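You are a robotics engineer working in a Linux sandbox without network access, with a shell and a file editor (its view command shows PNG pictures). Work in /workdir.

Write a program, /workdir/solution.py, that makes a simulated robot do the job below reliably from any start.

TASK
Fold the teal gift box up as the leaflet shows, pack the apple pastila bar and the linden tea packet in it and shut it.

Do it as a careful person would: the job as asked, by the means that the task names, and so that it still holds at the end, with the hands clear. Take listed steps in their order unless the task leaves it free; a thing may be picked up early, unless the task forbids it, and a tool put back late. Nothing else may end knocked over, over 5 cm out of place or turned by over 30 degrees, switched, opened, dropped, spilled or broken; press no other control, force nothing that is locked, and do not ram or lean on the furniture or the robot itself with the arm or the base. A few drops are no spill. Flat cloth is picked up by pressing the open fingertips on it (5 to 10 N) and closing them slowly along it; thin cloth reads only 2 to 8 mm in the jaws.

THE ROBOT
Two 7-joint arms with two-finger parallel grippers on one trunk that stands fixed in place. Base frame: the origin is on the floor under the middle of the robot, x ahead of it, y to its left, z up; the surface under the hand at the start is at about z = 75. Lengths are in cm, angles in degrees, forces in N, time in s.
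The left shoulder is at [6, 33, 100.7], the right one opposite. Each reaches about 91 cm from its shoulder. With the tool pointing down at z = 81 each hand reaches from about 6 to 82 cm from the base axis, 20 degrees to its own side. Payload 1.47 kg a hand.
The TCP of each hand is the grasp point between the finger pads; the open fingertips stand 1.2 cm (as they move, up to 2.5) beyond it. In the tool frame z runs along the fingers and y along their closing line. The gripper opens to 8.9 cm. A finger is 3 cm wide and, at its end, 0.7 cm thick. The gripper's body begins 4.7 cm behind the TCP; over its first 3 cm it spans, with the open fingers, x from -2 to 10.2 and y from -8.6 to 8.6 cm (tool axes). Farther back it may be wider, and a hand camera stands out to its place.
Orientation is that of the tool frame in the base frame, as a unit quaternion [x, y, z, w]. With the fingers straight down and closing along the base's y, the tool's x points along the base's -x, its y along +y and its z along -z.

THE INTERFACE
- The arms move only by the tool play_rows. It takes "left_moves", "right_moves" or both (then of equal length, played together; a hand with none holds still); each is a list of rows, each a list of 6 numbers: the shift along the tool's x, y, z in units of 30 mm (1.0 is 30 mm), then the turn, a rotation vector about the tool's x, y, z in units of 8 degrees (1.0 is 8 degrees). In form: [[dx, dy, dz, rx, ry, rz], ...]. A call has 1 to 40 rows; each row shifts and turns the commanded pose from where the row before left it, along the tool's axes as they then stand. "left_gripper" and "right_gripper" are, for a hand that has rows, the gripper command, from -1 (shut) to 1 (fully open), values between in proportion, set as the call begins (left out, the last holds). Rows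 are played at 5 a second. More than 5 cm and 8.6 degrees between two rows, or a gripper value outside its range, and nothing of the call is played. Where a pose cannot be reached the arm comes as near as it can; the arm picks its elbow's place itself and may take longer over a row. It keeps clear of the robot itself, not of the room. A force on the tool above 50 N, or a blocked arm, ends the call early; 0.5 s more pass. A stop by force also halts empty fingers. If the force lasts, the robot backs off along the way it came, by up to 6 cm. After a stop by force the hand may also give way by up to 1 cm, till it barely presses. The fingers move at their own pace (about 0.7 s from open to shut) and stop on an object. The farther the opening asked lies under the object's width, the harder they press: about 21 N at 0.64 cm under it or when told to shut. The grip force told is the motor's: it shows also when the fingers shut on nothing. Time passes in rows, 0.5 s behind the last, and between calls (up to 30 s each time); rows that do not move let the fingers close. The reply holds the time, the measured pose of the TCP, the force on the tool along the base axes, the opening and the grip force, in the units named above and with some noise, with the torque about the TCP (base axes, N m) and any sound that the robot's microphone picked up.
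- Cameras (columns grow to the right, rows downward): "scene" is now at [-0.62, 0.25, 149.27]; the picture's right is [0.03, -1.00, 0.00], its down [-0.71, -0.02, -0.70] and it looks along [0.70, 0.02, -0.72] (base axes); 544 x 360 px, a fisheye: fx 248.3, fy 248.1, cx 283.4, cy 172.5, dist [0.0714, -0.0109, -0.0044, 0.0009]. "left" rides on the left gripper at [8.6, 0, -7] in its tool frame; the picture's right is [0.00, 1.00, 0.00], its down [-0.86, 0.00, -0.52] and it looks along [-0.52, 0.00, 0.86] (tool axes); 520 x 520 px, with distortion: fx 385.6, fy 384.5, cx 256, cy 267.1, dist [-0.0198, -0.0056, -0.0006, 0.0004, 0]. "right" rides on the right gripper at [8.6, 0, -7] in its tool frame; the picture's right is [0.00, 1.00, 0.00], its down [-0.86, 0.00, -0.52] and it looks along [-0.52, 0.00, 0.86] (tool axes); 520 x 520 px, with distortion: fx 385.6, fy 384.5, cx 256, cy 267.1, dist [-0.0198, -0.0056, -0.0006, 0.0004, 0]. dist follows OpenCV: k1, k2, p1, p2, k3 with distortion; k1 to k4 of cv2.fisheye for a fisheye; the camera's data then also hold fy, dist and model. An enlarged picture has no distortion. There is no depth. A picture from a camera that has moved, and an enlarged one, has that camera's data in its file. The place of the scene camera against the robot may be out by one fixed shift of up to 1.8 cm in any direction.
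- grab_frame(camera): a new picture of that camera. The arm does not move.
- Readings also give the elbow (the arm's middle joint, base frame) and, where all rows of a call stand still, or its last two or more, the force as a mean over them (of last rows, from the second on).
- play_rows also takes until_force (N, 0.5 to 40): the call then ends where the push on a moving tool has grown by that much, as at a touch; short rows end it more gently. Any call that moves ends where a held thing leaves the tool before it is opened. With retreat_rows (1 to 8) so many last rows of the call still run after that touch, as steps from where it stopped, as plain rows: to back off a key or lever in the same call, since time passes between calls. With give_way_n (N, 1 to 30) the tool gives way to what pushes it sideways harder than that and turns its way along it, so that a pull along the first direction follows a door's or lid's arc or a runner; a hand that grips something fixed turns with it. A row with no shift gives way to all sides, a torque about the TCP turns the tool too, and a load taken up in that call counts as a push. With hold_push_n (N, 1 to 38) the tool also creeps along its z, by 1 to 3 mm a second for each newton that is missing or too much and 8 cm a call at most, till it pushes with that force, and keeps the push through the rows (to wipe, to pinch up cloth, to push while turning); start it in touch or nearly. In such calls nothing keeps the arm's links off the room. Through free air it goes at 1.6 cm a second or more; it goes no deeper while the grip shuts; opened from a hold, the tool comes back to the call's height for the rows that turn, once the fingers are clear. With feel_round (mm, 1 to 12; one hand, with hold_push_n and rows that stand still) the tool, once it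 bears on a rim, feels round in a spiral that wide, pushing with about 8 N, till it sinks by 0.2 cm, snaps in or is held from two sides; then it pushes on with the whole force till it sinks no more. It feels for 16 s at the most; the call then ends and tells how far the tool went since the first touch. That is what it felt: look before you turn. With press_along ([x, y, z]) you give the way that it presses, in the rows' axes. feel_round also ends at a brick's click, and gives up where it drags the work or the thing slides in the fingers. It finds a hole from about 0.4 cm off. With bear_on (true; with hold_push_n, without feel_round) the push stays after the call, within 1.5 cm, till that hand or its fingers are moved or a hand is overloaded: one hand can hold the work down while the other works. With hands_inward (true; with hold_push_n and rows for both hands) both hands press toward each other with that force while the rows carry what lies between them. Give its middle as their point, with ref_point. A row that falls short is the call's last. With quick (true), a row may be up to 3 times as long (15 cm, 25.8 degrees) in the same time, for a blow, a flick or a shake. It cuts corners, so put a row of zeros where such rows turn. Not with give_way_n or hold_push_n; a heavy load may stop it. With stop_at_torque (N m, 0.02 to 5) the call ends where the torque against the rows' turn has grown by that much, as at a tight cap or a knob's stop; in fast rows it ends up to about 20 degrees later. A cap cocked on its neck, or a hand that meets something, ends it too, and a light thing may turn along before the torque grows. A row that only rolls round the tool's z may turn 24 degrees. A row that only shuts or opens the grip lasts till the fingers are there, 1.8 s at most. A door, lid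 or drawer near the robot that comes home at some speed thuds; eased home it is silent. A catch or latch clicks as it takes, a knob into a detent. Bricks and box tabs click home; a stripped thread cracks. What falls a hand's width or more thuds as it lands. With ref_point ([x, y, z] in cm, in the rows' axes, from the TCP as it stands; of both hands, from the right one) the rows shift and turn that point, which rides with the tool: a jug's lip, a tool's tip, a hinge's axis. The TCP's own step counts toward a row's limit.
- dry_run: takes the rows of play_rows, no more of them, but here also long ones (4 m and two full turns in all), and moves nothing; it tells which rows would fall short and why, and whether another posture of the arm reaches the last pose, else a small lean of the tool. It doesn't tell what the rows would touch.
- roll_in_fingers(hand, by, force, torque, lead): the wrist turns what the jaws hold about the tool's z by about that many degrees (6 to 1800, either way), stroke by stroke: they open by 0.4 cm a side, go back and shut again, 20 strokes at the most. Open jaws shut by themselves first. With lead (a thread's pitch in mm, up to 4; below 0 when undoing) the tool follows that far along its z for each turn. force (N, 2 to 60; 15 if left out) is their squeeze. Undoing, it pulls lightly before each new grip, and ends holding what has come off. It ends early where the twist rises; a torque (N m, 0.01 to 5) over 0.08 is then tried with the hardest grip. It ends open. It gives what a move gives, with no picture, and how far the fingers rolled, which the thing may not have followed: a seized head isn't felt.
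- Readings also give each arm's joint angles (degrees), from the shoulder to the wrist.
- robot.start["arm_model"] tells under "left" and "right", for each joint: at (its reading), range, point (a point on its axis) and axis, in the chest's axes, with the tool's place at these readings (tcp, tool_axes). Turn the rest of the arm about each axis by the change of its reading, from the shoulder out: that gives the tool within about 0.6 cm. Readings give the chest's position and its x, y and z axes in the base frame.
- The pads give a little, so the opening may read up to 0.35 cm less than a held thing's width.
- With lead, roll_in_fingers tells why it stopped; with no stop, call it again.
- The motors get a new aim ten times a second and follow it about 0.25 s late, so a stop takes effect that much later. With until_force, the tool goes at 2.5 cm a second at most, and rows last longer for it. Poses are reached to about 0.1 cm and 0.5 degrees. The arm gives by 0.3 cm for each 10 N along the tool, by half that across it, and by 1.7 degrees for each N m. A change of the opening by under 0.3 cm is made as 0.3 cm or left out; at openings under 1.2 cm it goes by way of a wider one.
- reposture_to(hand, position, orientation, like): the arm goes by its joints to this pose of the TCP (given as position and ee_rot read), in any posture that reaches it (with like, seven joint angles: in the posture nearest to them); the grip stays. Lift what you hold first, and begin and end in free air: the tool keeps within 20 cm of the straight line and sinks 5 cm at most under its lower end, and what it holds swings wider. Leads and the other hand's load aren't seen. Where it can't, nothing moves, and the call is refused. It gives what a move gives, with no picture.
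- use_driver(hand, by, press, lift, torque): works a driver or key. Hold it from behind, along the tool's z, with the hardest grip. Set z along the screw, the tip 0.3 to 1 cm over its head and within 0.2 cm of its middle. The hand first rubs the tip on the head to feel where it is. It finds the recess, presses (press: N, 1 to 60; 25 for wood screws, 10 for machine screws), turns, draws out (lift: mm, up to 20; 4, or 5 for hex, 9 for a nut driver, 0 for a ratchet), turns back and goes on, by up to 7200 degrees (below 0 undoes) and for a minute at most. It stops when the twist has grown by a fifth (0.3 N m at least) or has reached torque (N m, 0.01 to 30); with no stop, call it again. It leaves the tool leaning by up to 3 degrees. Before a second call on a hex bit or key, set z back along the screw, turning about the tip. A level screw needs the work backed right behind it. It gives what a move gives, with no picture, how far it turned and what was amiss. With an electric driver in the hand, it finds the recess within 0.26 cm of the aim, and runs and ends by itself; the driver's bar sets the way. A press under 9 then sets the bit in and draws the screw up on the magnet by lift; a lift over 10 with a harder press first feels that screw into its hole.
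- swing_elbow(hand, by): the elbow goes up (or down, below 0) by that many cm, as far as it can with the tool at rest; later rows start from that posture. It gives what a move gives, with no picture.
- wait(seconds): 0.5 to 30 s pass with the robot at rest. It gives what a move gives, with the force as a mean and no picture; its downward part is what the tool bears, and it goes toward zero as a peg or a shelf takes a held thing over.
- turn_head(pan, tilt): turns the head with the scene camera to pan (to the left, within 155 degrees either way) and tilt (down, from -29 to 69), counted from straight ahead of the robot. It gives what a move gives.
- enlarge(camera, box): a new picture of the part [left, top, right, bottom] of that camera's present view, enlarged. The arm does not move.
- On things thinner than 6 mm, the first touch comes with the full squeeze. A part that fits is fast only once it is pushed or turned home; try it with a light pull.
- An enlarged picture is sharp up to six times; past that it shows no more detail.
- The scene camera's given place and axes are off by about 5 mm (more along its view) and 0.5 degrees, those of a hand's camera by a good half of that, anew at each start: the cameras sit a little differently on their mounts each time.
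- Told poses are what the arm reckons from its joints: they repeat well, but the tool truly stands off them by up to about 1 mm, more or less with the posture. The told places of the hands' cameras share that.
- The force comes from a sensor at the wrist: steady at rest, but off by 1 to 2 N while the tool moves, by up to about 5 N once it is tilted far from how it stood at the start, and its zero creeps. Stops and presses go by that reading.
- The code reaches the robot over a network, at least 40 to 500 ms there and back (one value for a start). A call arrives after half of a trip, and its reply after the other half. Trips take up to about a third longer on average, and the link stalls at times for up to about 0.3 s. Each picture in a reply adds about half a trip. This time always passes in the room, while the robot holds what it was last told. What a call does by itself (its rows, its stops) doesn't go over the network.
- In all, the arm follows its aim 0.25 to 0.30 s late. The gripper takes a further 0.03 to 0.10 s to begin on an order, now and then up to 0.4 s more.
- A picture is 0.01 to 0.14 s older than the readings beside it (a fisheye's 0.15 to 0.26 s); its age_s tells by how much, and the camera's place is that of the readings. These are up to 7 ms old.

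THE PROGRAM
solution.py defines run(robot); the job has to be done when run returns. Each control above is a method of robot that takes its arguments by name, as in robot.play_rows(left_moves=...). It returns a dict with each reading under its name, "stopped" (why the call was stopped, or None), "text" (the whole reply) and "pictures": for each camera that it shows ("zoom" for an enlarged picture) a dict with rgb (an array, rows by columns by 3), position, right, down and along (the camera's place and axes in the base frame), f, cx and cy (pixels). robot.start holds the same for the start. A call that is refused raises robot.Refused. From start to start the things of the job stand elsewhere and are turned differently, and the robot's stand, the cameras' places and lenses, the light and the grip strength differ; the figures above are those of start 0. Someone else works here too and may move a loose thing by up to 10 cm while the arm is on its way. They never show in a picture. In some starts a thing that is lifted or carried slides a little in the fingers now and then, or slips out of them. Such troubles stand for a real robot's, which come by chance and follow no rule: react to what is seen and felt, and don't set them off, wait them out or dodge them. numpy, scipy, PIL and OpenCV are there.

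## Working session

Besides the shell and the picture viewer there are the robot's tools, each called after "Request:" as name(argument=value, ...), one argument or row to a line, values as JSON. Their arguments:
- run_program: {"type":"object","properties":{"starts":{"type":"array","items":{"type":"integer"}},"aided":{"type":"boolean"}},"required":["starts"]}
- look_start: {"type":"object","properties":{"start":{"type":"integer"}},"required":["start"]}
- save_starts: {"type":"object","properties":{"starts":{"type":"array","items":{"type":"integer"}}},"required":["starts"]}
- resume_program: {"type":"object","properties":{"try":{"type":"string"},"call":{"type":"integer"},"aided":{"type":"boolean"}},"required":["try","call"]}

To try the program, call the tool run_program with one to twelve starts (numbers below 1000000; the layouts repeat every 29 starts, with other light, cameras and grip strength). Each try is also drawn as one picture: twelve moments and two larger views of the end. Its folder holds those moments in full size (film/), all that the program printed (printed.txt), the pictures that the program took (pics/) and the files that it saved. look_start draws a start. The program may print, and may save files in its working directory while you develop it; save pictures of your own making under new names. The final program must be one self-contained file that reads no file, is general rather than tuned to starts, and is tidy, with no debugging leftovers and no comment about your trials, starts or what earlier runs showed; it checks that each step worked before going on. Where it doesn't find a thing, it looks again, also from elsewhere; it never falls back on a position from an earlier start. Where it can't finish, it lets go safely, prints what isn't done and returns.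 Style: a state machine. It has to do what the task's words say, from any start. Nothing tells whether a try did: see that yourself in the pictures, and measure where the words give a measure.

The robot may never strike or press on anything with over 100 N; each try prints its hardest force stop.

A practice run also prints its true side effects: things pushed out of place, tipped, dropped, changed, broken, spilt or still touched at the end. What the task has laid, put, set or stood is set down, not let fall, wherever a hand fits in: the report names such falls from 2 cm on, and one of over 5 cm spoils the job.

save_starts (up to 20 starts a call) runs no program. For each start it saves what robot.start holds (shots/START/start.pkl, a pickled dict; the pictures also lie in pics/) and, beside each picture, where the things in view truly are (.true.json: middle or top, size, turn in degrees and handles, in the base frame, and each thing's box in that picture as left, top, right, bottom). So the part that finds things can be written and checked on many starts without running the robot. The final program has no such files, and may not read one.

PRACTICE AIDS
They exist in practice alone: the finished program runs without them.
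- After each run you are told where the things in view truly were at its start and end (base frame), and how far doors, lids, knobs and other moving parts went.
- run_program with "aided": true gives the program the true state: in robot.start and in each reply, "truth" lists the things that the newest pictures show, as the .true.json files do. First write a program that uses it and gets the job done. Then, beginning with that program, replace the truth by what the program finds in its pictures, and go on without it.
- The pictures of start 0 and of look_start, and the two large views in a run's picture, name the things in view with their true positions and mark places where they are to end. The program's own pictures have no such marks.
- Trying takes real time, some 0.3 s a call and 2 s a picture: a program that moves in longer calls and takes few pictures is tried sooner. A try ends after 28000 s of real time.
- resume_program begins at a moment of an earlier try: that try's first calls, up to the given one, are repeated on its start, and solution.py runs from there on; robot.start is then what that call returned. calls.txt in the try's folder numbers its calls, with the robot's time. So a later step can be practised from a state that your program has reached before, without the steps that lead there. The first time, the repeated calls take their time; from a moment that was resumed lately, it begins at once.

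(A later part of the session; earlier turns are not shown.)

```bash
cd /workdir && ls && wc -l src/*.py
```

```text
dev
pics
runs
shots
solution.py
src
start0
   87 src/a_base.py
   95 src/b_model.py
  243 src/c_vision.py
  190 src/d_arms.py
  157 src/e_eyes.py
  103 src/f_poses.py
  195 src/g_bench.py
  571 src/h_job.py
 1641 total
```

```bash
cd /workdir && cat src/a_base.py src/b_model.py src/c_vision.py
```

```text
"""Folds the teal gift box, packs the pastila bar and the tea packet, and shuts the lid.

Lengths are in cm, angles in degrees and forces in N. The box frame has its origin under
the middle of the box's floor, x along the box, y toward the lid and z up.
"""
import re
from collections import Counter, namedtuple
from functools import partial

import cv2
import numpy as np
from scipy.optimize import least_squares
from scipy.spatial.transform import Rotation

LEFT, RIGHT = "left", "right"
SIDE = {LEFT: 1, RIGHT: -1}
HAND = {1: LEFT, -1: RIGHT}
EX, EY, UP = np.eye(3)


class Failed(Exception):
    """A step did not have the effect that it should."""


# ---------------------------------------------------------------- geometry

def vec(v):
    return np.array([*v, 0.0][:3], float)


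def unit(v):
    return np.asarray(v, float) / np.linalg.norm(v)


def cos_sin(angle):
    return np.cos(np.radians(angle)), np.sin(np.radians(angle))


def wrap(angle, period=360):
    return (angle + period / 2) % period - period / 2


def spin(axis, angle):
    """The rotation matrix for a turn about a unit axis."""
    x, y, z = axis
    k = np.array([[0, -z, y], [z, 0, -x], [-y, x, 0]])
    c, s = cos_sin(angle)
    return np.eye(3) + s * k + (1 - c) * k @ k


def rotvec(matrix):
    return Rotation.from_matrix(matrix).as_rotvec(degrees=True)


def from_rotvec(v):
    angle = np.linalg.norm(v)
    return spin(v / angle, angle) if angle > 1e-9 else np.eye(3)


def ray(toward, angle):
    """The direction that rises by an angle from a level one."""
    c, s = cos_sin(angle)
    return c * toward + s * UP


def turned(pose, point, axis, angle):
    """A pose (position, axes) after a turn about an axis through a point."""
    q = spin(axis, angle)
    return point + q @ (pose[0] - point), q @ pose[1]


def shifted(pose, by):
    return pose[0] + by, pose[1]


def backed(pose, by):
    """A hand's pose, drawn back along its fingers."""
    return shifted(pose, -by * pose[1][:, 2])


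def compose(frame, pose):
    return frame[0] + frame[1] @ pose[0], frame[1] @ pose[1]


def relative(frame, pose):
    return (pose[0] - frame[0]) @ frame[1], frame[1].T @ pose[1]


# ---------------------------------------------------------------- the box

HALF_CARD = 0.15
WALL_Y, SIDE_X, LID_X, LID_LENGTH = 5.4, 8.83, 7.7, 10.44
FRONT_HEIGHT = 6.25


class Panel:
    """A convex piece of the flat blank, hinged to its parent along its first edge."""

    def __init__(self, parent, outline, creases=()):
        self.parent = parent
        self.corners = corners = np.array([(x, y, HALF_CARD) for x, y in outline])
        edges = np.roll(corners, -1, 0) - corners
        lengths = np.linalg.norm(edges, axis=1)
        normals = np.cross(edges, UP) / lengths[:, None]
        self.normals = normals * np.sign(normals[0] @ (corners[0] - corners.mean(0)))
        self.offsets = (self.normals * corners).sum(1)
        self.axis = np.cross(UP, self.normals[0])
        marks = [(i, t) for i, length in enumerate(lengths)
                 for n in [max(1, round(length / 0.6))] for t in (np.arange(n) + 0.5) / n]
        self.rim = np.array([corners[i] + t * edges[i] for i, t in marks])
        self.rim_normals = np.array([self.normals[i] for i, _ in marks])
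        self.rim_is_cut = np.array([i not in (0, *creases) for i, _ in marks])


def make_panels():
    def across(points):
        return [(-points[0][0], points[0][1]), *points, *[(-x, y) for x, y in points[:0:-1]]]

    panels = {
        "floor": Panel(None, across([(SIDE_X, -WALL_Y), (SIDE_X, WALL_Y)]), (1, 2, 3)),
        "front": Panel("floor", across([(8.5, -WALL_Y), (8.5, -WALL_Y - FRONT_HEIGHT)]), (1, 3)),
        "back": Panel("floor", across([(8.5, WALL_Y), (8.5, 11.71)]), (1, 2, 3)),
        "lid": Panel("back", across([(LID_X, 11.71), (LID_X, 22.15)]), (1, 2, 3)),
        "tuck": Panel("lid", across([(7.25, 22.15), (7.25, 25.9), (6.7, 27.05), (5.3, 27.8)])),
    }
    for s in (1, -1):
        def strip(x0, y0, x1, y1):
            return [(s * x0, -y0), (s * x0, y0), (s * x1, y1), (s * x1, -y1)]

        for wall, t in (("front", -1), ("back", 1)):
            ear = [(8.5, 11.45), (8.5, 5.7), (13.45, 5.7), (13.45, 9.9), (11.0, 11.32)]
            panels[wall + " ear", s] = Panel(wall, [(s * x, t * y) for x, y in ear])
        panels["outer", s] = Panel("floor", strip(SIDE_X, 5.55, 15.13, 5.55), (2,))
        panels["top", s] = Panel(("outer", s), strip(15.13, 5.1, 15.81, 5.1), (2,))
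        panels["inner", s] = Panel(("top", s), strip(15.81, 5.1, 21.85, 4.87))
        wing = [(LID_X, 21.5), (LID_X, 11.85), (9.6, 12.45), (11.5, 14.1), (13.1, 16.45), (13.1, 19.6)]
        panels["wing", s] = Panel("lid", [(s * x, y) for x, y in wing])
    return panels


PANELS = make_panels()


def box_frame(state):
    return np.array([state["x"], state["y"], state["z"]]), spin(UP, state["yaw"])


def apart(state, other):
    """About how far the ends of the floor lie apart in two states."""
    shift = np.hypot(state["x"] - other["x"], state["y"] - other["y"])
    return shift + SIDE_X * np.radians(abs(wrap(state["yaw"] - other["yaw"])))


def placements(state):
    """Where each panel lies in the base frame: a rotation and a shift from the flat blank.

    A state holds the box's x, y, z and yaw, and under each panel's name the angle of its fold.
    The floor's is the angle by which it is tipped about its front edge.
    """
    placed = {}
    for name, panel in PANELS.items():
        axes, shift = placed[panel.parent] if panel.parent else box_frame(state)[::-1]
        fold, hinge = spin(panel.axis, state[name]), panel.corners[0]
        placed[name] = axes @ fold, shift + axes @ (hinge - fold @ hinge)
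    return placed


def outlines(state):
    return [PANELS[name].corners @ axes.T + shift for name, (axes, shift) in placements(state).items()]


class Packet:
    """One of the things to pack, and where it was last seen."""

    def __init__(self, name, colour, size):
        self.name, self.colour, self.size = name, colour, np.array(size)
        self.radius = np.linalg.norm(size[:2]) / 2
        self.place, self.yaw = None, 0.0

    def corners(self, x, y, z, yaw):
        cube = np.array([(i, j, k) for i in (-0.5, 0.5) for j in (-0.5, 0.5) for k in (0, 1)])
        return (cube * self.size) @ spin(UP, yaw).T + [x, y, z]

# ---------------------------------------------------------------- vision

TEAL_LEVEL = 0.42
LENS_ERRORS = {camera: [(camera, i) for i in range(6)] for camera in ("scene", LEFT, RIGHT)}


class View:
    """A picture, its camera and its colour classes.

    The state holds six corrections for each camera, along and about the axes of its mount.
    """

    def __init__(self, picture, camera="scene", mount=np.eye(3)):
        self.camera, self.mount = camera, mount
        self.position = np.array(picture["position"], float)
        self.axes = np.array([picture[k] for k in ("right", "down", "along")], float).T
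        self.focal = np.array([picture["f"], picture.get("fy", picture["f"])])
        self.centre = np.array([picture["cx"], picture["cy"]])
        self.dist, self.fisheye = picture.get("dist"), picture.get("model") == "fisheye"
        self.rgb = cv2.GaussianBlur(np.asarray(picture["rgb"], np.float32), (0, 0), 0.7)
        r, g, b = cv2.split(self.rgb)
        cool, blue = np.log((g + 8) / (r + 8)), np.log((b + 8) / (g + 8))
        self.teal = cool - np.abs(blue)
        self.sharp_teal = g - r - np.abs(b - g)
        table = (cool > 0.12) & (blue > 0.02) & (self.teal < TEAL_LEVEL) & (g > 40)
        table_cool, table_blue = (np.median(c[table]) if table.any() else 0.3 for c in (cool, blue))
        near = (np.abs(cool - table_cool - 0.05) < 0.2) & (np.abs(blue - table_blue) < 0.13)
        self.table = np.float32(near & (self.teal < TEAL_LEVEL))
        self.teal_over_table = np.float32(self.teal > TEAL_LEVEL) - self.table
        self.pale = np.float32((cool + blue < table_cool + table_blue - 0.25) & (g > 80))
        self.colours = {"red": np.float32((cool < -0.4) & (cool < blue)),
                        "yellow": np.float32((blue < -0.4) & (cool > -0.4))}

    def eye(self, state):
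        fix = np.array([state[k] for k in LENS_ERRORS[self.camera]])
        return self.position + self.mount @ fix[:3], from_rotvec(self.mount @ fix[3:]) @ self.axes

    def project(self, points, state):
        position, axes = self.eye(state)
        local = (points - position) @ axes
        xy, z, k = local[..., :2], local[..., 2:], self.dist
        if self.fisheye:
            r = np.linalg.norm(xy, axis=-1, keepdims=True) + 1e-9
            t = np.arctan2(r, z)
            xy = xy / r * t * np.polyval([*k[3::-1], 1], t * t)
        else:
            xy = xy / np.maximum(z, 1e-3)
            if k is not None:
                r2 = np.minimum((xy * xy).sum(-1, keepdims=True), 2)
                p = np.array([k[3], k[2]])
                xy = xy * (np.polyval([k[4], k[1], k[0], 1], r2) + 2 * (xy @ p)[..., None]) + r2 * p
        return self.centre + self.focal * xy

    def scale(self, point, state):
        """Pixels to the cm near a point."""
        return self.focal[0] / np.linalg.norm(point - self.eye(state)[0])


def sample(image, pixels):
    pixels = np.float32(pixels)
    return cv2.remap(image, pixels[..., 0], pixels[..., 1], cv2.INTER_LINEAR)


class Edges:
    """The points of the model's rim at which a view should show teal ending."""

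    def __init__(self, view, state):
        self.view = view
        placed, eye = placements(state), view.eye(state)[0]
        faces, parts = [], []
        for index, (name, panel) in enumerate(PANELS.items()):
            axes, shift = placed[name]
            local_eye = (eye - shift) @ axes
            face = np.sign(local_eye[2]) * HALF_CARD * UP
            faces.append((axes, shift, local_eye, HALF_CARD + face[2]))
            sight = local_eye - panel.rim
            sight /= np.linalg.norm(sight, axis=1)[:, None]
            striped = panel.rim_is_cut & ((sight * panel.rim_normals).sum(1) > 0.4)
            rim = panel.rim + face
            parts.append((np.full(len(rim), index), rim, rim @ axes.T + shift,
                          panel.rim_normals @ axes.T, striped, np.abs(sight[:, 2]) > 0.15))
        owner, local, points, normals, striped, usable = map(np.concatenate, zip(*parts))
        for index, (panel, (axes, shift, local_eye, level)) in enumerate(zip(PANELS.values(), faces)):
            for offset in (-0.25, 0.3):
                rays = (points + offset * normals - shift) @ axes - local_eye
                depth = (level - local_eye[2]) / (rays[:, 2] + 1e-12)
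                hits = (local_eye + rays * depth[:, None]) @ panel.normals.T - panel.offsets
                met = (hits.max(1) < 0.1) & (depth > 0) & (owner != index)
                usable &= ~(met & (depth < 0.996 if offset < 0 else (depth < 1.002) | ~striped))
        self.owner, self.local = owner[usable], local[usable]
        points, normals = points[usable], normals[usable]
        self.pixels = view.project(points, state)
        outward = view.project(points + 0.1 * normals, state) - self.pixels
        turns = np.array([axes[:, 2] for axes, *_ in faces])[self.owner]
        along = view.project(points + 0.1 * np.cross(normals, turns), state) - self.pixels
        across = along[:, ::-1] * [1, -1] / (np.linalg.norm(along, axis=1)[:, None] + 1e-9)
        self.across = across * np.sign((across * outward).sum(1))[:, None]
        self.scale = view.scale(placed["floor"][1], state)

    def search(self, reach):
        """Finds where the teal ends, within reach cm of each point."""
        margin = int(0.7 * self.scale) + 2
        half = int(reach * self.scale) + 2
        steps = np.arange(-half - 4, half + margin + 1)
        line = self.pixels[:, None] + steps[None, :, None] * self.across[:, None]
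        sharp, teal, table = (sample(i, line) for i in (self.view.sharp_teal, self.view.teal, self.view.table))
        teal = teal > TEAL_LEVEL

        def part(values, by):
            return values[:, 4 + by:2 * half + 5 + by]

        before, drop, after = (part(sharp, k - 1) - part(sharp, k + 1) for k in (-1, 0, 1))
        ends = part(teal, -2) & part(teal, -4) & ~(part(teal, 1) & part(teal, 2))
        open_beyond = (part(table, margin) > 0.5) | part(teal, margin)
        good = ends & open_beyond & (drop >= before) & (drop > after) & (drop > 10)
        offsets = np.arange(-half, half + 1)
        rows, best = np.arange(len(line)), np.where(good, np.abs(offsets), 1e9).argmin(1)
        a, b, c = before[rows, best], drop[rows, best], after[rows, best]
        self.found = good[rows, best]
        self.gap = offsets[best] + np.clip(0.5 * (a - c) / np.minimum(a - 2 * b + c, -1e-6), -0.5, 0.5)
        clear = (part(table, 0) > 0.5) | part(teal, 0)
        self.unhidden = self.found | (clear.mean(1) > 0.6)
        return self

    def misfit(self, state, placed):
        """How many cm each found edge lies from the model's."""
        axes, shifts = (np.array(v)[self.owner] for v in zip(*placed.values()))
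        pixels = self.view.project(np.einsum("nij,nj->ni", axes, self.local) + shifts, state)
        return ((((pixels - self.pixels) * self.across).sum(1) - self.gap) / self.scale)[self.found]

    def score(self):
        """Grows with each point that lies on an edge of the picture, and falls with each that plainly does not."""
        nearness = self.found * np.exp(-(self.gap / self.scale / 0.3) ** 2)
        return (nearness - 0.5 * (1 - nearness) * self.unhidden).sum()

    def support(self, names=None):
        """How many points of the panels lie on an edge of the picture, and how many are in plain sight."""
        mine = np.isin(self.owner, [i for i, name in enumerate(PANELS) if names is None or name in names])
        return (mine & self.found & (np.abs(self.gap) < 0.2 * self.scale)).sum(), (mine & self.unhidden).sum()


def fit(views, state, spread, reaches=(1.5, 1.0, 0.6, 0.4, 0.3, 0.3)):
    """Moves the entries of the state that spread names till the model's edges meet the views'."""
    keys, prior = list(spread), state
    sigma = np.array([spread[k] for k in keys])
    for reach in reaches:
        edges = [Edges(view, state).search(reach) for view in views]

        def misfits(trial):
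            placed = placements(trial)
            return np.concatenate([e.misfit(trial, placed) for e in edges])

        errors = misfits(state)
        slopes = np.array([misfits({**state, k: state[k] + 0.01}) - errors for k in keys]).T / 0.01
        drift = np.array([state[k] - prior[k] for k in keys])
        step = np.zeros(len(keys))
        for _ in range(6):
            weights = 1 / (1 + ((errors + slopes @ step) / (0.25 * reach)) ** 2) ** 2 / 0.12 ** 2
            normal = slopes.T @ (slopes * weights[:, None]) + np.diag(sigma ** -2.0)
            step = -np.linalg.solve(normal, slopes.T @ (weights * errors) + drift / sigma ** 2)
        state = {**state, **{k: state[k] + d for k, d in zip(keys, step)}}
    return state


def merit(view, state):
    """How well the model's rim and its silhouette suit a view; for choosing among states that differ widely."""
    silhouette = np.zeros(view.teal.shape, np.float32)
    for outline in outlines(state):
        cv2.fillConvexPoly(silhouette, np.int32(view.project(outline, state).round()), 1)
    edges = Edges(view, state).search(0.6)
    return edges.score() + 0.6 * (silhouette * view.teal_over_table).sum() / edges.scale ** 2


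def agreement(view, state, names=None):
    """The share of the model's rim in plain sight that lies on edges of the picture."""
    on_edge, in_sight = Edges(view, state).search(0.4).support(names)
    return on_edge / max(in_sight, 40 if names is None else 10)


class Plan:
    """A square of a level plane as a view shows it, rectified: columns along x, rows along y."""

    def __init__(self, view, state, centre, half, pitch):
        self.eye, self.level, self.pitch = view.eye(state)[0], centre[2], pitch
        steps = pitch * np.arange(-round(half / pitch), round(half / pitch) + 1)
        self.points = centre + np.dstack([*np.meshgrid(steps, steps), np.zeros((len(steps),) * 2)])
        self.origin = self.points[0, 0, :2]
        self.pixels = view.project(self.points, state)

    def image(self, layer):
        return sample(layer, self.pixels)

    def cast(self, points):
        """Where on the plane the points appear."""
        rays = points - self.eye
        return (self.eye + rays * (self.level - self.eye[2]) / rays[:, 2:])[:, :2]

    def cells(self, points):
        return np.int32(np.round((points[..., :2] - self.origin) / self.pitch))


def match_box(view, state, turns, reach):
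    """Slides and turns the model's silhouette to where it best covers the teal."""
    centre = box_frame(state)[0]
    plan, window = Plan(view, state, centre, 32 + reach, 0.5), Plan(view, state, centre, 32, 0.5)
    image = plan.image(view.teal_over_table)
    matches = []
    for turn in turns:
        trial = {**state, "yaw": state["yaw"] + turn}
        stencil = np.zeros(window.points.shape[:2], np.float32)
        for outline in outlines(trial):
            cv2.fillConvexPoly(stencil, window.cells(window.cast(outline)), 1)
        scores = cv2.matchTemplate(image, 2 * stencil - cv2.dilate(stencil, np.ones((9, 9))), cv2.TM_CCORR)
        _, score, _, cell = cv2.minMaxLoc(scores)
        x, y = centre[:2] + 0.5 * np.array(cell) - reach
        matches.append((score, {**trial, "x": x, "y": y}))
    return max(matches, key=lambda match: match[0])[1]


def match_packet(view, state, packet, centre, half):
    """The x, y and yaw of the patch whose outline is most like the packet's, or None.

    Patches are tried in the packet's colour alone, and together with its label and any glare.
    """
    plan = Plan(view, state, centre + UP * packet.size[2] / 2, half, 0.15)
    coloured, pale = (plan.image(layer) > 0.5 for layer in (view.colours[packet.colour], view.pale))
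    bearings, area = np.array(cos_sin(np.arange(0, 360, 7.5))), packet.size[:2].prod() / plan.pitch ** 2

    def misfit(p, hull):
        outline = plan.cast(packet.corners(p[0], p[1], centre[2], p[2]))
        return (outline @ bearings).max(0) - (hull @ bearings).max(0)

    matches = []
    for mask in (coloured, coloured | pale):
        count, labels = cv2.connectedComponents(cv2.morphologyEx(np.uint8(mask), cv2.MORPH_CLOSE, np.ones((7, 7))))
        for label in np.flatnonzero(np.bincount(labels[coloured], minlength=count) > 0.15 * area):
            cells = cv2.convexHull(np.argwhere(labels.T == label))[:, 0]
            if 0.7 < cv2.contourArea(cells) / area < 2.2:
                hull = plan.origin + plan.pitch * cells
                matches += [least_squares(misfit, [*hull.mean(0), yaw], args=[hull]) for yaw in (10, 70, 130)]
    best = min(matches, key=lambda match: match.cost, default=None)
    return best.x if best is not None and np.sqrt(np.mean(best.fun ** 2)) < 0.4 else None
```

```bash
cd /workdir && cat src/d_arms.py src/e_eyes.py src/f_poses.py
```

```text
# ---------------------------------------------------------------- the arms

FULL_WIDTH = 8.9
HAND_CAMERA, HAND_SIGHT = np.array([8.6, 0, -7]), unit([-0.52, 0, 0.86])
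BALL = 1.42 * UP  # the middle of the rounded end that the shut fingers make, in the tool frame


def fingertip(width=0.0):
    """The point between the fingertips, in the tool frame."""
    return (np.sqrt(5.5 ** 2 - (width / 2 - 0.9) ** 2) - 3.0) * UP


def pad_tip(axes, toward, width):
    """The end of the pad of the finger that lies toward a direction, in the tool frame."""
    return fingertip(width) + np.sign(axes[:, 1] @ toward) * width / 2 * EY


def pointing(along, camera):
    """Tool axes with the fingers along a direction and the camera on a given side."""
    z = unit(along)
    x = unit(camera - z * (camera @ z))
    return np.column_stack([x, np.cross(z, x), z])


def leaning(lean, camera):
    """Tool axes with the fingers down and the hand leaning toward x and y by a pair of angles."""
    return pointing(-np.tan(np.radians(vec(lean))) - UP, camera)


def posed(point, axes, local=fingertip()):
    """The pose that puts a point of the tool frame at a place."""
    return vec(point) - axes @ local, axes


class Chain:
    """The kinematics of one arm."""

    def __init__(self, start, hand):
        model = start["arm_model"][hand]
        chest, origin = np.array(start["chest axes"]).T, np.array(start["chest position"])
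        self.at, self.range = np.array(model["at"]), np.array(model["range"])
        self.points = np.array(model["point"]) @ chest.T + origin
        self.axes = [unit(chest @ axis) for axis in model["axis"]]
        self.tool = chest @ model["tcp"] + origin, chest @ np.array(model["tool_axes"]).T

    def solve(self, pose, joints):
        """Joint angles near the given ones for a pose, and how far they miss it."""
        for _ in range(60):
            link, pivots, axes = (np.zeros(3), np.eye(3)), [], []
            for point, axis, change in zip(self.points, self.axes, joints - self.at):
                pivots.append(link[0] + link[1] @ point)
                axes.append(link[1] @ axis)
                link = turned(link, pivots[-1], axes[-1], change)
            tool = compose(link, self.tool)
            error = np.r_[pose[0] - tool[0], 20 * np.radians(rotvec(pose[1] @ tool[1].T))]
            if np.abs(error).max() < 0.02:
                break
            slopes = np.r_[np.cross(axes, tool[0] - pivots).T, 20 * np.array(axes).T]
            step = np.degrees(slopes.T @ np.linalg.solve(slopes @ slopes.T + 2 * np.eye(6), error))
            joints = joints + step * min(1, 15 / np.abs(step).max())
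            joints[:6] = np.clip(joints[:6], self.range[:6, 0] + 3, self.range[:6, 1] - 3)
        return joints, np.abs(error).max()


class Arms:
    """Moves the hands through poses of the base frame and keeps the latest readings."""

    def __init__(self, robot):
        self.robot, self.reading, self.clicks = robot, robot.start, 0
        self.chains = {hand: Chain(robot.start, hand) for hand in SIDE}
        self.aim = {hand: self.pose(hand) for hand in SIDE}

    def call(self, control, **arguments):
        reply = getattr(self.robot, control)(**arguments)
        if "left_position" in reply:
            self.reading = reply
        self.clicks += str(reply.get("heard")).count("click")
        return reply

    def pose(self, hand):
        axes = Rotation.from_quat(self.reading[hand + "_ee_rot"]).as_matrix()
        return np.array(self.reading[hand + "_position"], float), axes

    def force(self, hand):
        return np.array(self.reading.get(hand + "_mean force", self.reading[hand + "_ft_force"]))

    def width(self, hand):
        return self.reading[hand + "_gripper_width"]

    def joints(self, hand):
        return np.array(self.reading[hand + "_joint angles"], float)

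    def reaches(self, hand, pose):
        """Whether the arm gets to a pose with a little to spare."""
        outward = unit(pose[0] - self.chains[hand].points[0])
        return self.chains[hand].solve(shifted(pose, 1.5 * outward), self.joints(hand))[1] < 0.05

    def subdivide(self, ways, step, turn):
        """Cuts the hands' ways into equally many poses that lie at most a row apart."""
        last, poses = {hand: self.aim[hand] for hand in ways}, {hand: [] for hand in ways}
        for i in range(max(map(len, ways.values()))):
            goals = {hand: way[min(i, len(way) - 1)] for hand, way in ways.items()}
            legs = {hand: (goal[0] - last[hand][0], rotvec(last[hand][1].T @ goal[1]))
                    for hand, goal in goals.items()}
            count = int(max(max(np.linalg.norm(shift) / step, np.linalg.norm(twist) / turn)
                            for shift, twist in legs.values()) - 1e-6) + 1
            for hand, (shift, twist) in legs.items():
                poses[hand] += [(last[hand][0] + t * shift, last[hand][1] @ from_rotvec(t * twist))
                                for t in np.arange(1, count + 1) / count]
            last = goals
        return poses

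    def play(self, ways, width=None, step=3.0, turn=7.0, still=0, carrying=False, **options):
        """Takes each hand through its poses. Tells whether an expected touch ended the move.

        Card that slides off shut fingers stops a move as a lost load does; unless carrying, the move goes on.
        """
        poses = self.subdivide(ways, step, turn)
        poses = {hand: way + way[-1:] * still for hand, way in poses.items()}
        while any(poses.values()):
            for hand, way in poses.items():
                steps = map(relative, [self.aim[hand], *way], way[:40])
                options[hand + "_moves"] = [[*map(float, np.r_[p / 3, rotvec(r) / 8])] for p, r in steps]
                if width is not None:
                    options[hand + "_gripper"] = min(1.0, 2 * width / FULL_WIDTH - 1)
            reply = self.call("play_rows", **options)
            short = "out of reach" in reply["text"]
            for hand, way in poses.items():
                goal = way[:40][-1]
                lost = reply["stopped"] or short or "hold_push_n" in options
                self.aim[hand] = self.pose(hand) if lost else goal
                if short and np.linalg.norm(self.pose(hand)[0] - goal[0]) > 2:
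                    raise Failed(f"the {hand} hand fell short of its aim")
            if not reply["stopped"]:
                poses = {hand: way[40:] for hand, way in poses.items()}
            elif "until_force" in options and "as was asked" in reply["text"]:
                return True
            elif "left the tool" not in reply["text"]:
                raise Failed(f"the move was stopped: {reply['stopped']}")
            elif carrying:
                raise Failed("the load slipped out of the fingers")
            elif "hold_push_n" in options:
                break
            else:
                row = int(re.search(r"stopped in row (\d+)", reply["text"]).group(1))
                rest = {hand: way[min(row, len(way) - 1):] for hand, way in poses.items()}
                poses = self.subdivide(rest, step, turn)
        return False

    def route(self, hand, goal):
        """A straight way to a pose, rolling the way round that the wrist's last joint allows."""
        start = self.aim[hand]
        bend = np.cross(start[1][:, 2], goal[1][:, 2])
        angle = np.degrees(np.arctan2(np.linalg.norm(bend), start[1][:, 2] @ goal[1][:, 2]))
        swing = bend / (np.linalg.norm(bend) + 1e-12) * angle
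        short = rotvec((from_rotvec(swing) @ start[1]).T @ goal[1])[2]
        ways = []
        for roll in (short, short - np.copysign(360, short)):
            count = int(max(np.hypot(roll, angle) / 7.5, np.linalg.norm(goal[0] - start[0]) / 4)) + 1
            way = [(start[0] + t * (goal[0] - start[0]), from_rotvec(t * swing) @ start[1] @ spin(UP, t * roll))
                   for t in np.arange(1, count + 1) / count]
            joints, excess = self.joints(hand), 0
            for pose in way[2::3] + way[-1:]:
                joints = self.chains[hand].solve(pose, joints)[0]
                excess = max(excess, abs(joints[6]) - 168)
            if excess <= 0:
                return way
            ways.append((excess, way))
        return min(ways, key=lambda way: way[0])[1]

    def travel(self, goals, width=None, **options):
        self.play({hand: self.route(hand, goal) for hand, goal in goals.items()}, width, 4.5, 8.2, **options)

    def shift(self, hand, by):
        """Shifts a hand, whatever it was aimed at, and takes where it ends as its aim."""
        self.play({hand: [shifted(self.aim[hand], by)]}, step=2.5, still=1)
        self.aim[hand] = self.pose(hand)

    def grip(self, hands, width):
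        self.play({hand: [self.aim[hand]] for hand in hands}, width, still=3)

    def press(self, hand, force, rows=6, **options):
        """Pushes straight down on what lies just under the fingers."""
        down = [*map(float, -self.aim[hand][1][2])]
        self.play({hand: [self.aim[hand]]}, still=rows, hold_push_n=force, press_along=down, **options)

    def wait(self, seconds):
        self.call("wait", seconds=seconds)


# ---------------------------------------------------------------- looking

TABLE_HEIGHT = 75.0
WORK_AREA = np.array([58.0, 0.0, TABLE_HEIGHT])
HEAD_TILT = 52
FRONT_FACE = 1.9  # by so much the table's blue front seems to lengthen its top


def parked(hand, state):
    """Where a hand waits, out of the way and out of the head's view of the work."""
    return np.array([34, 48 * SIDE[hand], state["z"] + 27]), leaning((0, 0), EX)


class Eyes:
    """Takes pictures and keeps the model of the box."""

    def __init__(self, arms):
        self.arms, self.scene = arms, None
        self.box = dict.fromkeys([*PANELS, *sum(LENS_ERRORS.values(), []), "yaw"], 0.0)
        self.box.update(zip("xyz", WORK_AREA))
        self.doubts = {("scene", 2): 2}  # what may be off besides the box's place, and by about how much

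    def face(self, pan=0):
        self.arms.call("turn_head", pan=pan, tilt=HEAD_TILT)
        self.arms.wait(0.5)
        self.glance()

    def glance(self):
        self.scene = View(self.arms.call("grab_frame", camera="scene")["pictures"]["scene"])

    def zoom(self, point, half):
        """A close view from the head of what lies within half cm of a point."""
        rows, columns = self.scene.rgb.shape[:2]
        radius = min(half * self.scene.scale(point, self.box), rows / 2 - 1)
        centre = np.clip(self.scene.project(point, self.box), radius, [columns - radius, rows - radius])
        box = [int(v) for v in np.r_[centre - radius, centre + radius]]
        return View(self.arms.call("enlarge", camera="scene", box=box)["pictures"]["zoom"])

    def zoom_on(self, state, half=25):
        rims = np.concatenate(outlines(state))
        return self.zoom((rims.min(0) + rims.max(0)) / 2, half)

    def from_hand(self, hand):
        picture = self.arms.call("grab_frame", camera=hand)["pictures"][hand]
        return View(picture, hand, self.arms.pose(hand)[1])

    def view_from_above(self, hand, target, camera=EX, lean=25, distance=46):
        """Takes a hand to where its camera looks at a point, and takes a picture."""
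        axes = leaning(-lean * camera, camera)
        self.arms.travel({hand: posed(target - distance * axes @ HAND_SIGHT, axes, HAND_CAMERA)}, FULL_WIDTH, still=3)
        return self.from_hand(hand)

    def estimate(self, guess, folds, slack=8):
        """Looks at the box. Gives the state near a guess that fits best, how well it does, and the view.

        Each named fold comes with the angle that it should have, or with a range of those that it may have.
        """
        ranges = {name: angles for name, angles in folds.items() if isinstance(angles, range)}
        guess = {**guess, **{name: angle for name, angle in folds.items() if name not in ranges}}
        view, place = self.zoom_on(guess), {"x": 0.7, "y": 0.7, "yaw": 2}

        def settle(state):
            for _ in range(min(len(ranges), 2)):
                state = fit([view], state, place)
                for name, angles in ranges.items():
                    state = max(({**state, name: angle} for angle in angles), key=partial(merit, view))
            return fit([view], state, {**place, **self.doubts, **dict.fromkeys(folds, slack)})

        state = settle(guess)
        if agreement(view, state) < 0.7:
            state = max(state, settle(match_box(view, state, range(-40, 41, 4), 12)), key=partial(merit, view))
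        return state, agreement(view, state), view

    def find_box(self, folds):
        """Looks for the box all over the table, and turns the head if it is not found."""
        for pan in (0, 25, -25):
            self.face(pan)
            guess = match_box(self.scene, self.box, range(0, 360, 4), 40)
            spread = {"x": 3, "y": 3, "yaw": 5, **self.doubts}
            guess = fit([self.zoom_on(guess, 30)], guess, spread, (2.5, 1.5, 1.0, 0.6, 0.4))
            state, share, _ = self.estimate(guess, folds)
            if share > 0.55:
                self.box = state
                if pan:
                    self.face()
                return
        raise Failed("the box is not to be seen")

    def calibrate(self, hand):
        """Sets the head's camera right by the flat blank, seen from three sides by a hand's."""
        target = compose(box_frame(self.box), (4 * EY, np.eye(3)))[0]
        side = SIDE[hand] * EY
        views = [self.view_from_above(hand, target, camera, lean)
                 for camera, lean in ((side, 5), (EX, 25), (-side, 35))]
        self.arms.travel({hand: parked(hand, self.box)})
        head_view = self.zoom(target, 30)
        loose, reaches = {"x": 3, "y": 3, "yaw": 3}, (3, 2, 1, 0.5)
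        by_head, state = fit([head_view], self.box, loose, reaches), fit(views, self.box, loose, reaches)
        if apart(by_head, self.box) > 0.8:
            raise Failed("the flat box moved while it was looked at")
        for key, error in zip("xy", LENS_ERRORS["scene"]):
            state[error] += state[key] - by_head[key]
        spread = {**loose, "z": 0.5, **dict(zip(LENS_ERRORS["scene"], [1.5] * 3 + [0.5] * 3)),
                  **dict.fromkeys(LENS_ERRORS[hand], 0.3)}
        state = fit([*views, head_view], state, spread, (1, 0.6, 0.4, 0.3, 0.3, 0.3))
        if min(agreement(view, state) for view in (*views, head_view)) < 0.6:
            raise Failed("the views of the flat box do not agree")
        self.box, self.doubts = state, {}

    def on_table(self, point):
        return vec([*point[:2], self.box["z"]])

    def map_table(self):
        """A plan of the table, and where on it nothing but the box stands."""
        self.glance()
        plan = Plan(self.scene, self.box, self.on_table(WORK_AREA), 70, 1.0)
        top = np.uint8(plan.image(np.maximum(self.scene.table, self.scene.teal > TEAL_LEVEL)) > 0.5)
        return plan, cv2.morphologyEx(top, cv2.MORPH_CLOSE, np.ones((3, 3)))

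    def find_table_edge(self):
        plan, top = self.map_table()
        column, row = plan.cells(box_frame(self.box)[0])
        return self.box["x"] - np.median(top[row - 20:row + 21, column::-1].argmin(1)) + FRONT_FACE

    def find_packet(self, packet, view, centre, half):
        """Notes where a view shows a packet near a point, and at that point's level. Tells whether it does."""
        found = match_packet(view, self.box, packet, centre, half)
        if found is not None:
            packet.place, packet.yaw = vec([*found[:2], centre[2]]), found[2]
        return found is not None

    def off_middle(self, packet, view, level):
        """How far along the box from its middle a view shows the top of a packet that lies that way, or None."""
        origin, axes = box_frame(self.box)
        plan = Plan(view, self.box, origin + (level + packet.size[2]) * UP, 10, 0.05)
        patch = cv2.morphologyEx(np.uint8(plan.image(view.colours[packet.colour]) > 0.5), cv2.MORPH_OPEN, np.ones((5, 5)))
        x, y, _ = ((plan.points[patch > 0] - origin) @ axes).T
        x = x[(np.abs(x) < SIDE_X) & (np.abs(y) < WALL_Y)]
        ends = np.percentile(x, [0.5, 99.5]) if len(x) else np.zeros(2)
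        return ends.mean() if abs(np.ptp(ends) - packet.size[0]) < 0.5 else None

    def seek_packet(self, packet):
        """Looks for a packet where it last was, then all over the table, then through the hands' cameras."""
        last = [] if packet.place is None else [self.on_table(packet.place)]
        spots = [self.on_table(WORK_AREA + y * EY) for y in (35, -35, 0, 60, -60)]
        for spot in last + spots:
            if self.find_packet(packet, self.zoom(spot, 25), spot, 35):
                return
        for spot in last + spots[:3]:
            hand = LEFT if spot[1] > 0 else RIGHT
            found = self.find_packet(packet, self.view_from_above(hand, spot), spot, 35)
            self.arms.travel({hand: parked(hand, self.box)})
            if found:
                return
        raise Failed(f"the {packet.name} is not to be seen")


# ---------------------------------------------------------------- hand poses in the box frame

FRONT_HINGE = np.array([0, -WALL_Y, HALF_CARD])
BACK_HINGE = np.array([0, WALL_Y, HALF_CARD])
LID_HINGE = np.array([0, WALL_Y, 6.46])
SCOOP_WIDTH, PINCH_WIDTH, SADDLE_WIDTH = 6.2, 5.2, 4.3


def sweep(pose_for, *stops):
    """The poses for arguments that run through some stops in small steps."""
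    stops = np.array(stops, float).reshape(len(stops), -1)
    return [pose_for(*arguments) for start, end in zip(stops, stops[1:])
            for arguments in np.linspace(start, end, int(np.abs(end - start).max() / 7) + 2)[1:]]


def by_pad(point, toward, lean, camera, width):
    """Open jaws that lean toward a direction, with the tip of the finger on that side at a point."""
    axes = leaning(lean * toward, camera)
    return posed(point, axes, pad_tip(axes, toward, width))


def by_front_edge(x, lean, camera, angle=0, drop=0.0, gap=0.0, width=3.5):
    """The outer pad at a gap from the front wall's edge, its lowest point by drop under that edge.

    The hand leans along the wall, away from its camera.
    """
    axes = spin(np.cross(camera, UP), lean) @ leaning((0, -5), camera)
    point = FRONT_HINGE + x * EX + FRONT_HEIGHT * ray(-EY, angle) - gap * EY
    return posed(point + (1.5 * cos_sin(lean)[1] - drop) * UP, axes, pad_tip(axes, -EY, width))


def on_front_wall(x, angle, lean, camera, height=3.9):
    """Jaws over the front wall as it stands at an angle, the hand leaning along the wall."""
    axes = spin(EX, 90 - angle) @ leaning((lean, 0), camera)
    return posed(FRONT_HINGE + x * EX + height * ray(-EY, angle), axes)


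def behind_back_wall(radius, angle, lean, camera):
    """Shut fingers against the outside of the back wall as it stands at an angle."""
    point = BACK_HINGE + radius * ray(EY, angle) + 1.3 * ray(EY, angle - 90)
    return posed(point, leaning((0, lean), camera), BALL)


def by_ear(side, end, outward, inward, lean, height=1.4):
    """Shut fingers near an ear, counted from its hinge: along the wall, and into the box."""
    return posed((side * (8.5 + outward), end * (5.5 - inward), height), leaning((side * lean, 0), -EY))


def on_lid_corner(lid):
    """The left hand's jaws on a far corner of the lid. The lid's angle counts from level and wide open."""
    along = ray(EY, lid)
    return posed(LID_HINGE + 4.9 * EX + 9.3 * along, pointing(-EX - along, EX - along))


def wing_grip(side, lid, fold):
    """Jaws on a wing of the lid."""
    along, inward = ray(EY, lid), ray(EY, lid + 90)
    across = np.array(cos_sin(fold)) @ [side * EX, inward]
    c, s = cos_sin(55)
    point = LID_HINGE + side * LID_X * EX + 6 * along + 2.3 * across
    return posed(point, pointing(-c * across - s * along, s * across - c * along))


def wing_pinch(side, lid, x, gap=3.1, width=PINCH_WIDTH):
    """Jaws round the lid's side, the inner pad at a gap from the lid."""
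    along, inward = ray(EY, lid), ray(EY, lid + 90)
    c, s = cos_sin(28)
    axes = pointing(-c * side * EX - s * along, s * side * EX - c * along)
    return posed(LID_HINGE + side * x * EX + 5.2 * along + gap * inward, axes, pad_tip(axes, inward, width))


def behind_tuck(lid, fold, radius):
    """The right hand's shut fingers against the outside of the tuck flap."""
    point = LID_HINGE + LID_LENGTH * ray(EY, lid) + radius * ray(EY, lid + fold) + 1.3 * ray(EY, lid + fold - 90)
    return posed(point + EX, leaning((0, 10), -EX), BALL)


def astride_tuck(lid, fold, tilt=0):
    """The right hand's open jaws astride the tuck flap's crease, which keeps the flap folded."""
    skew = 15
    radius = (SADDLE_WIDTH - 0.36) * cos_sin(fold / 2 + skew)[1] / cos_sin(fold)[1]
    axes = spin(EX, -skew - tilt) @ pointing(ray(EY, lid + fold) - ray(EY, lid), -EX)
    point = LID_HINGE + (LID_LENGTH - radius) * ray(EY, lid) - HALF_CARD * ray(EY, lid + 90)
    return posed(point, axes, pad_tip(axes, EY, SADDLE_WIDTH))


def backstop(gap):
    """The left hand's shut fingers behind the back wall, so that the box cannot slide."""
    return posed((0, WALL_Y + 1.15 + gap, 3), pointing((-0.5, -0.55, -0.72), EX), BALL)


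def glide(state, *stops):
    """The states that the box passes on its way through stops of x, y and yaw."""
    states = [state]
    for x, y, yaw in stops:
        start = states[-1]
        change = np.array([x - start["x"], y - start["y"], wrap(yaw - start["yaw"])])
        count = int(np.abs(change / [2, 2, 5]).max()) + 1
        states += [{**start, **{k: start[k] + d * i / count for k, d in zip(("x", "y", "yaw"), change)}}
                   for i in range(1, count + 1)]
    return states[1:]
```

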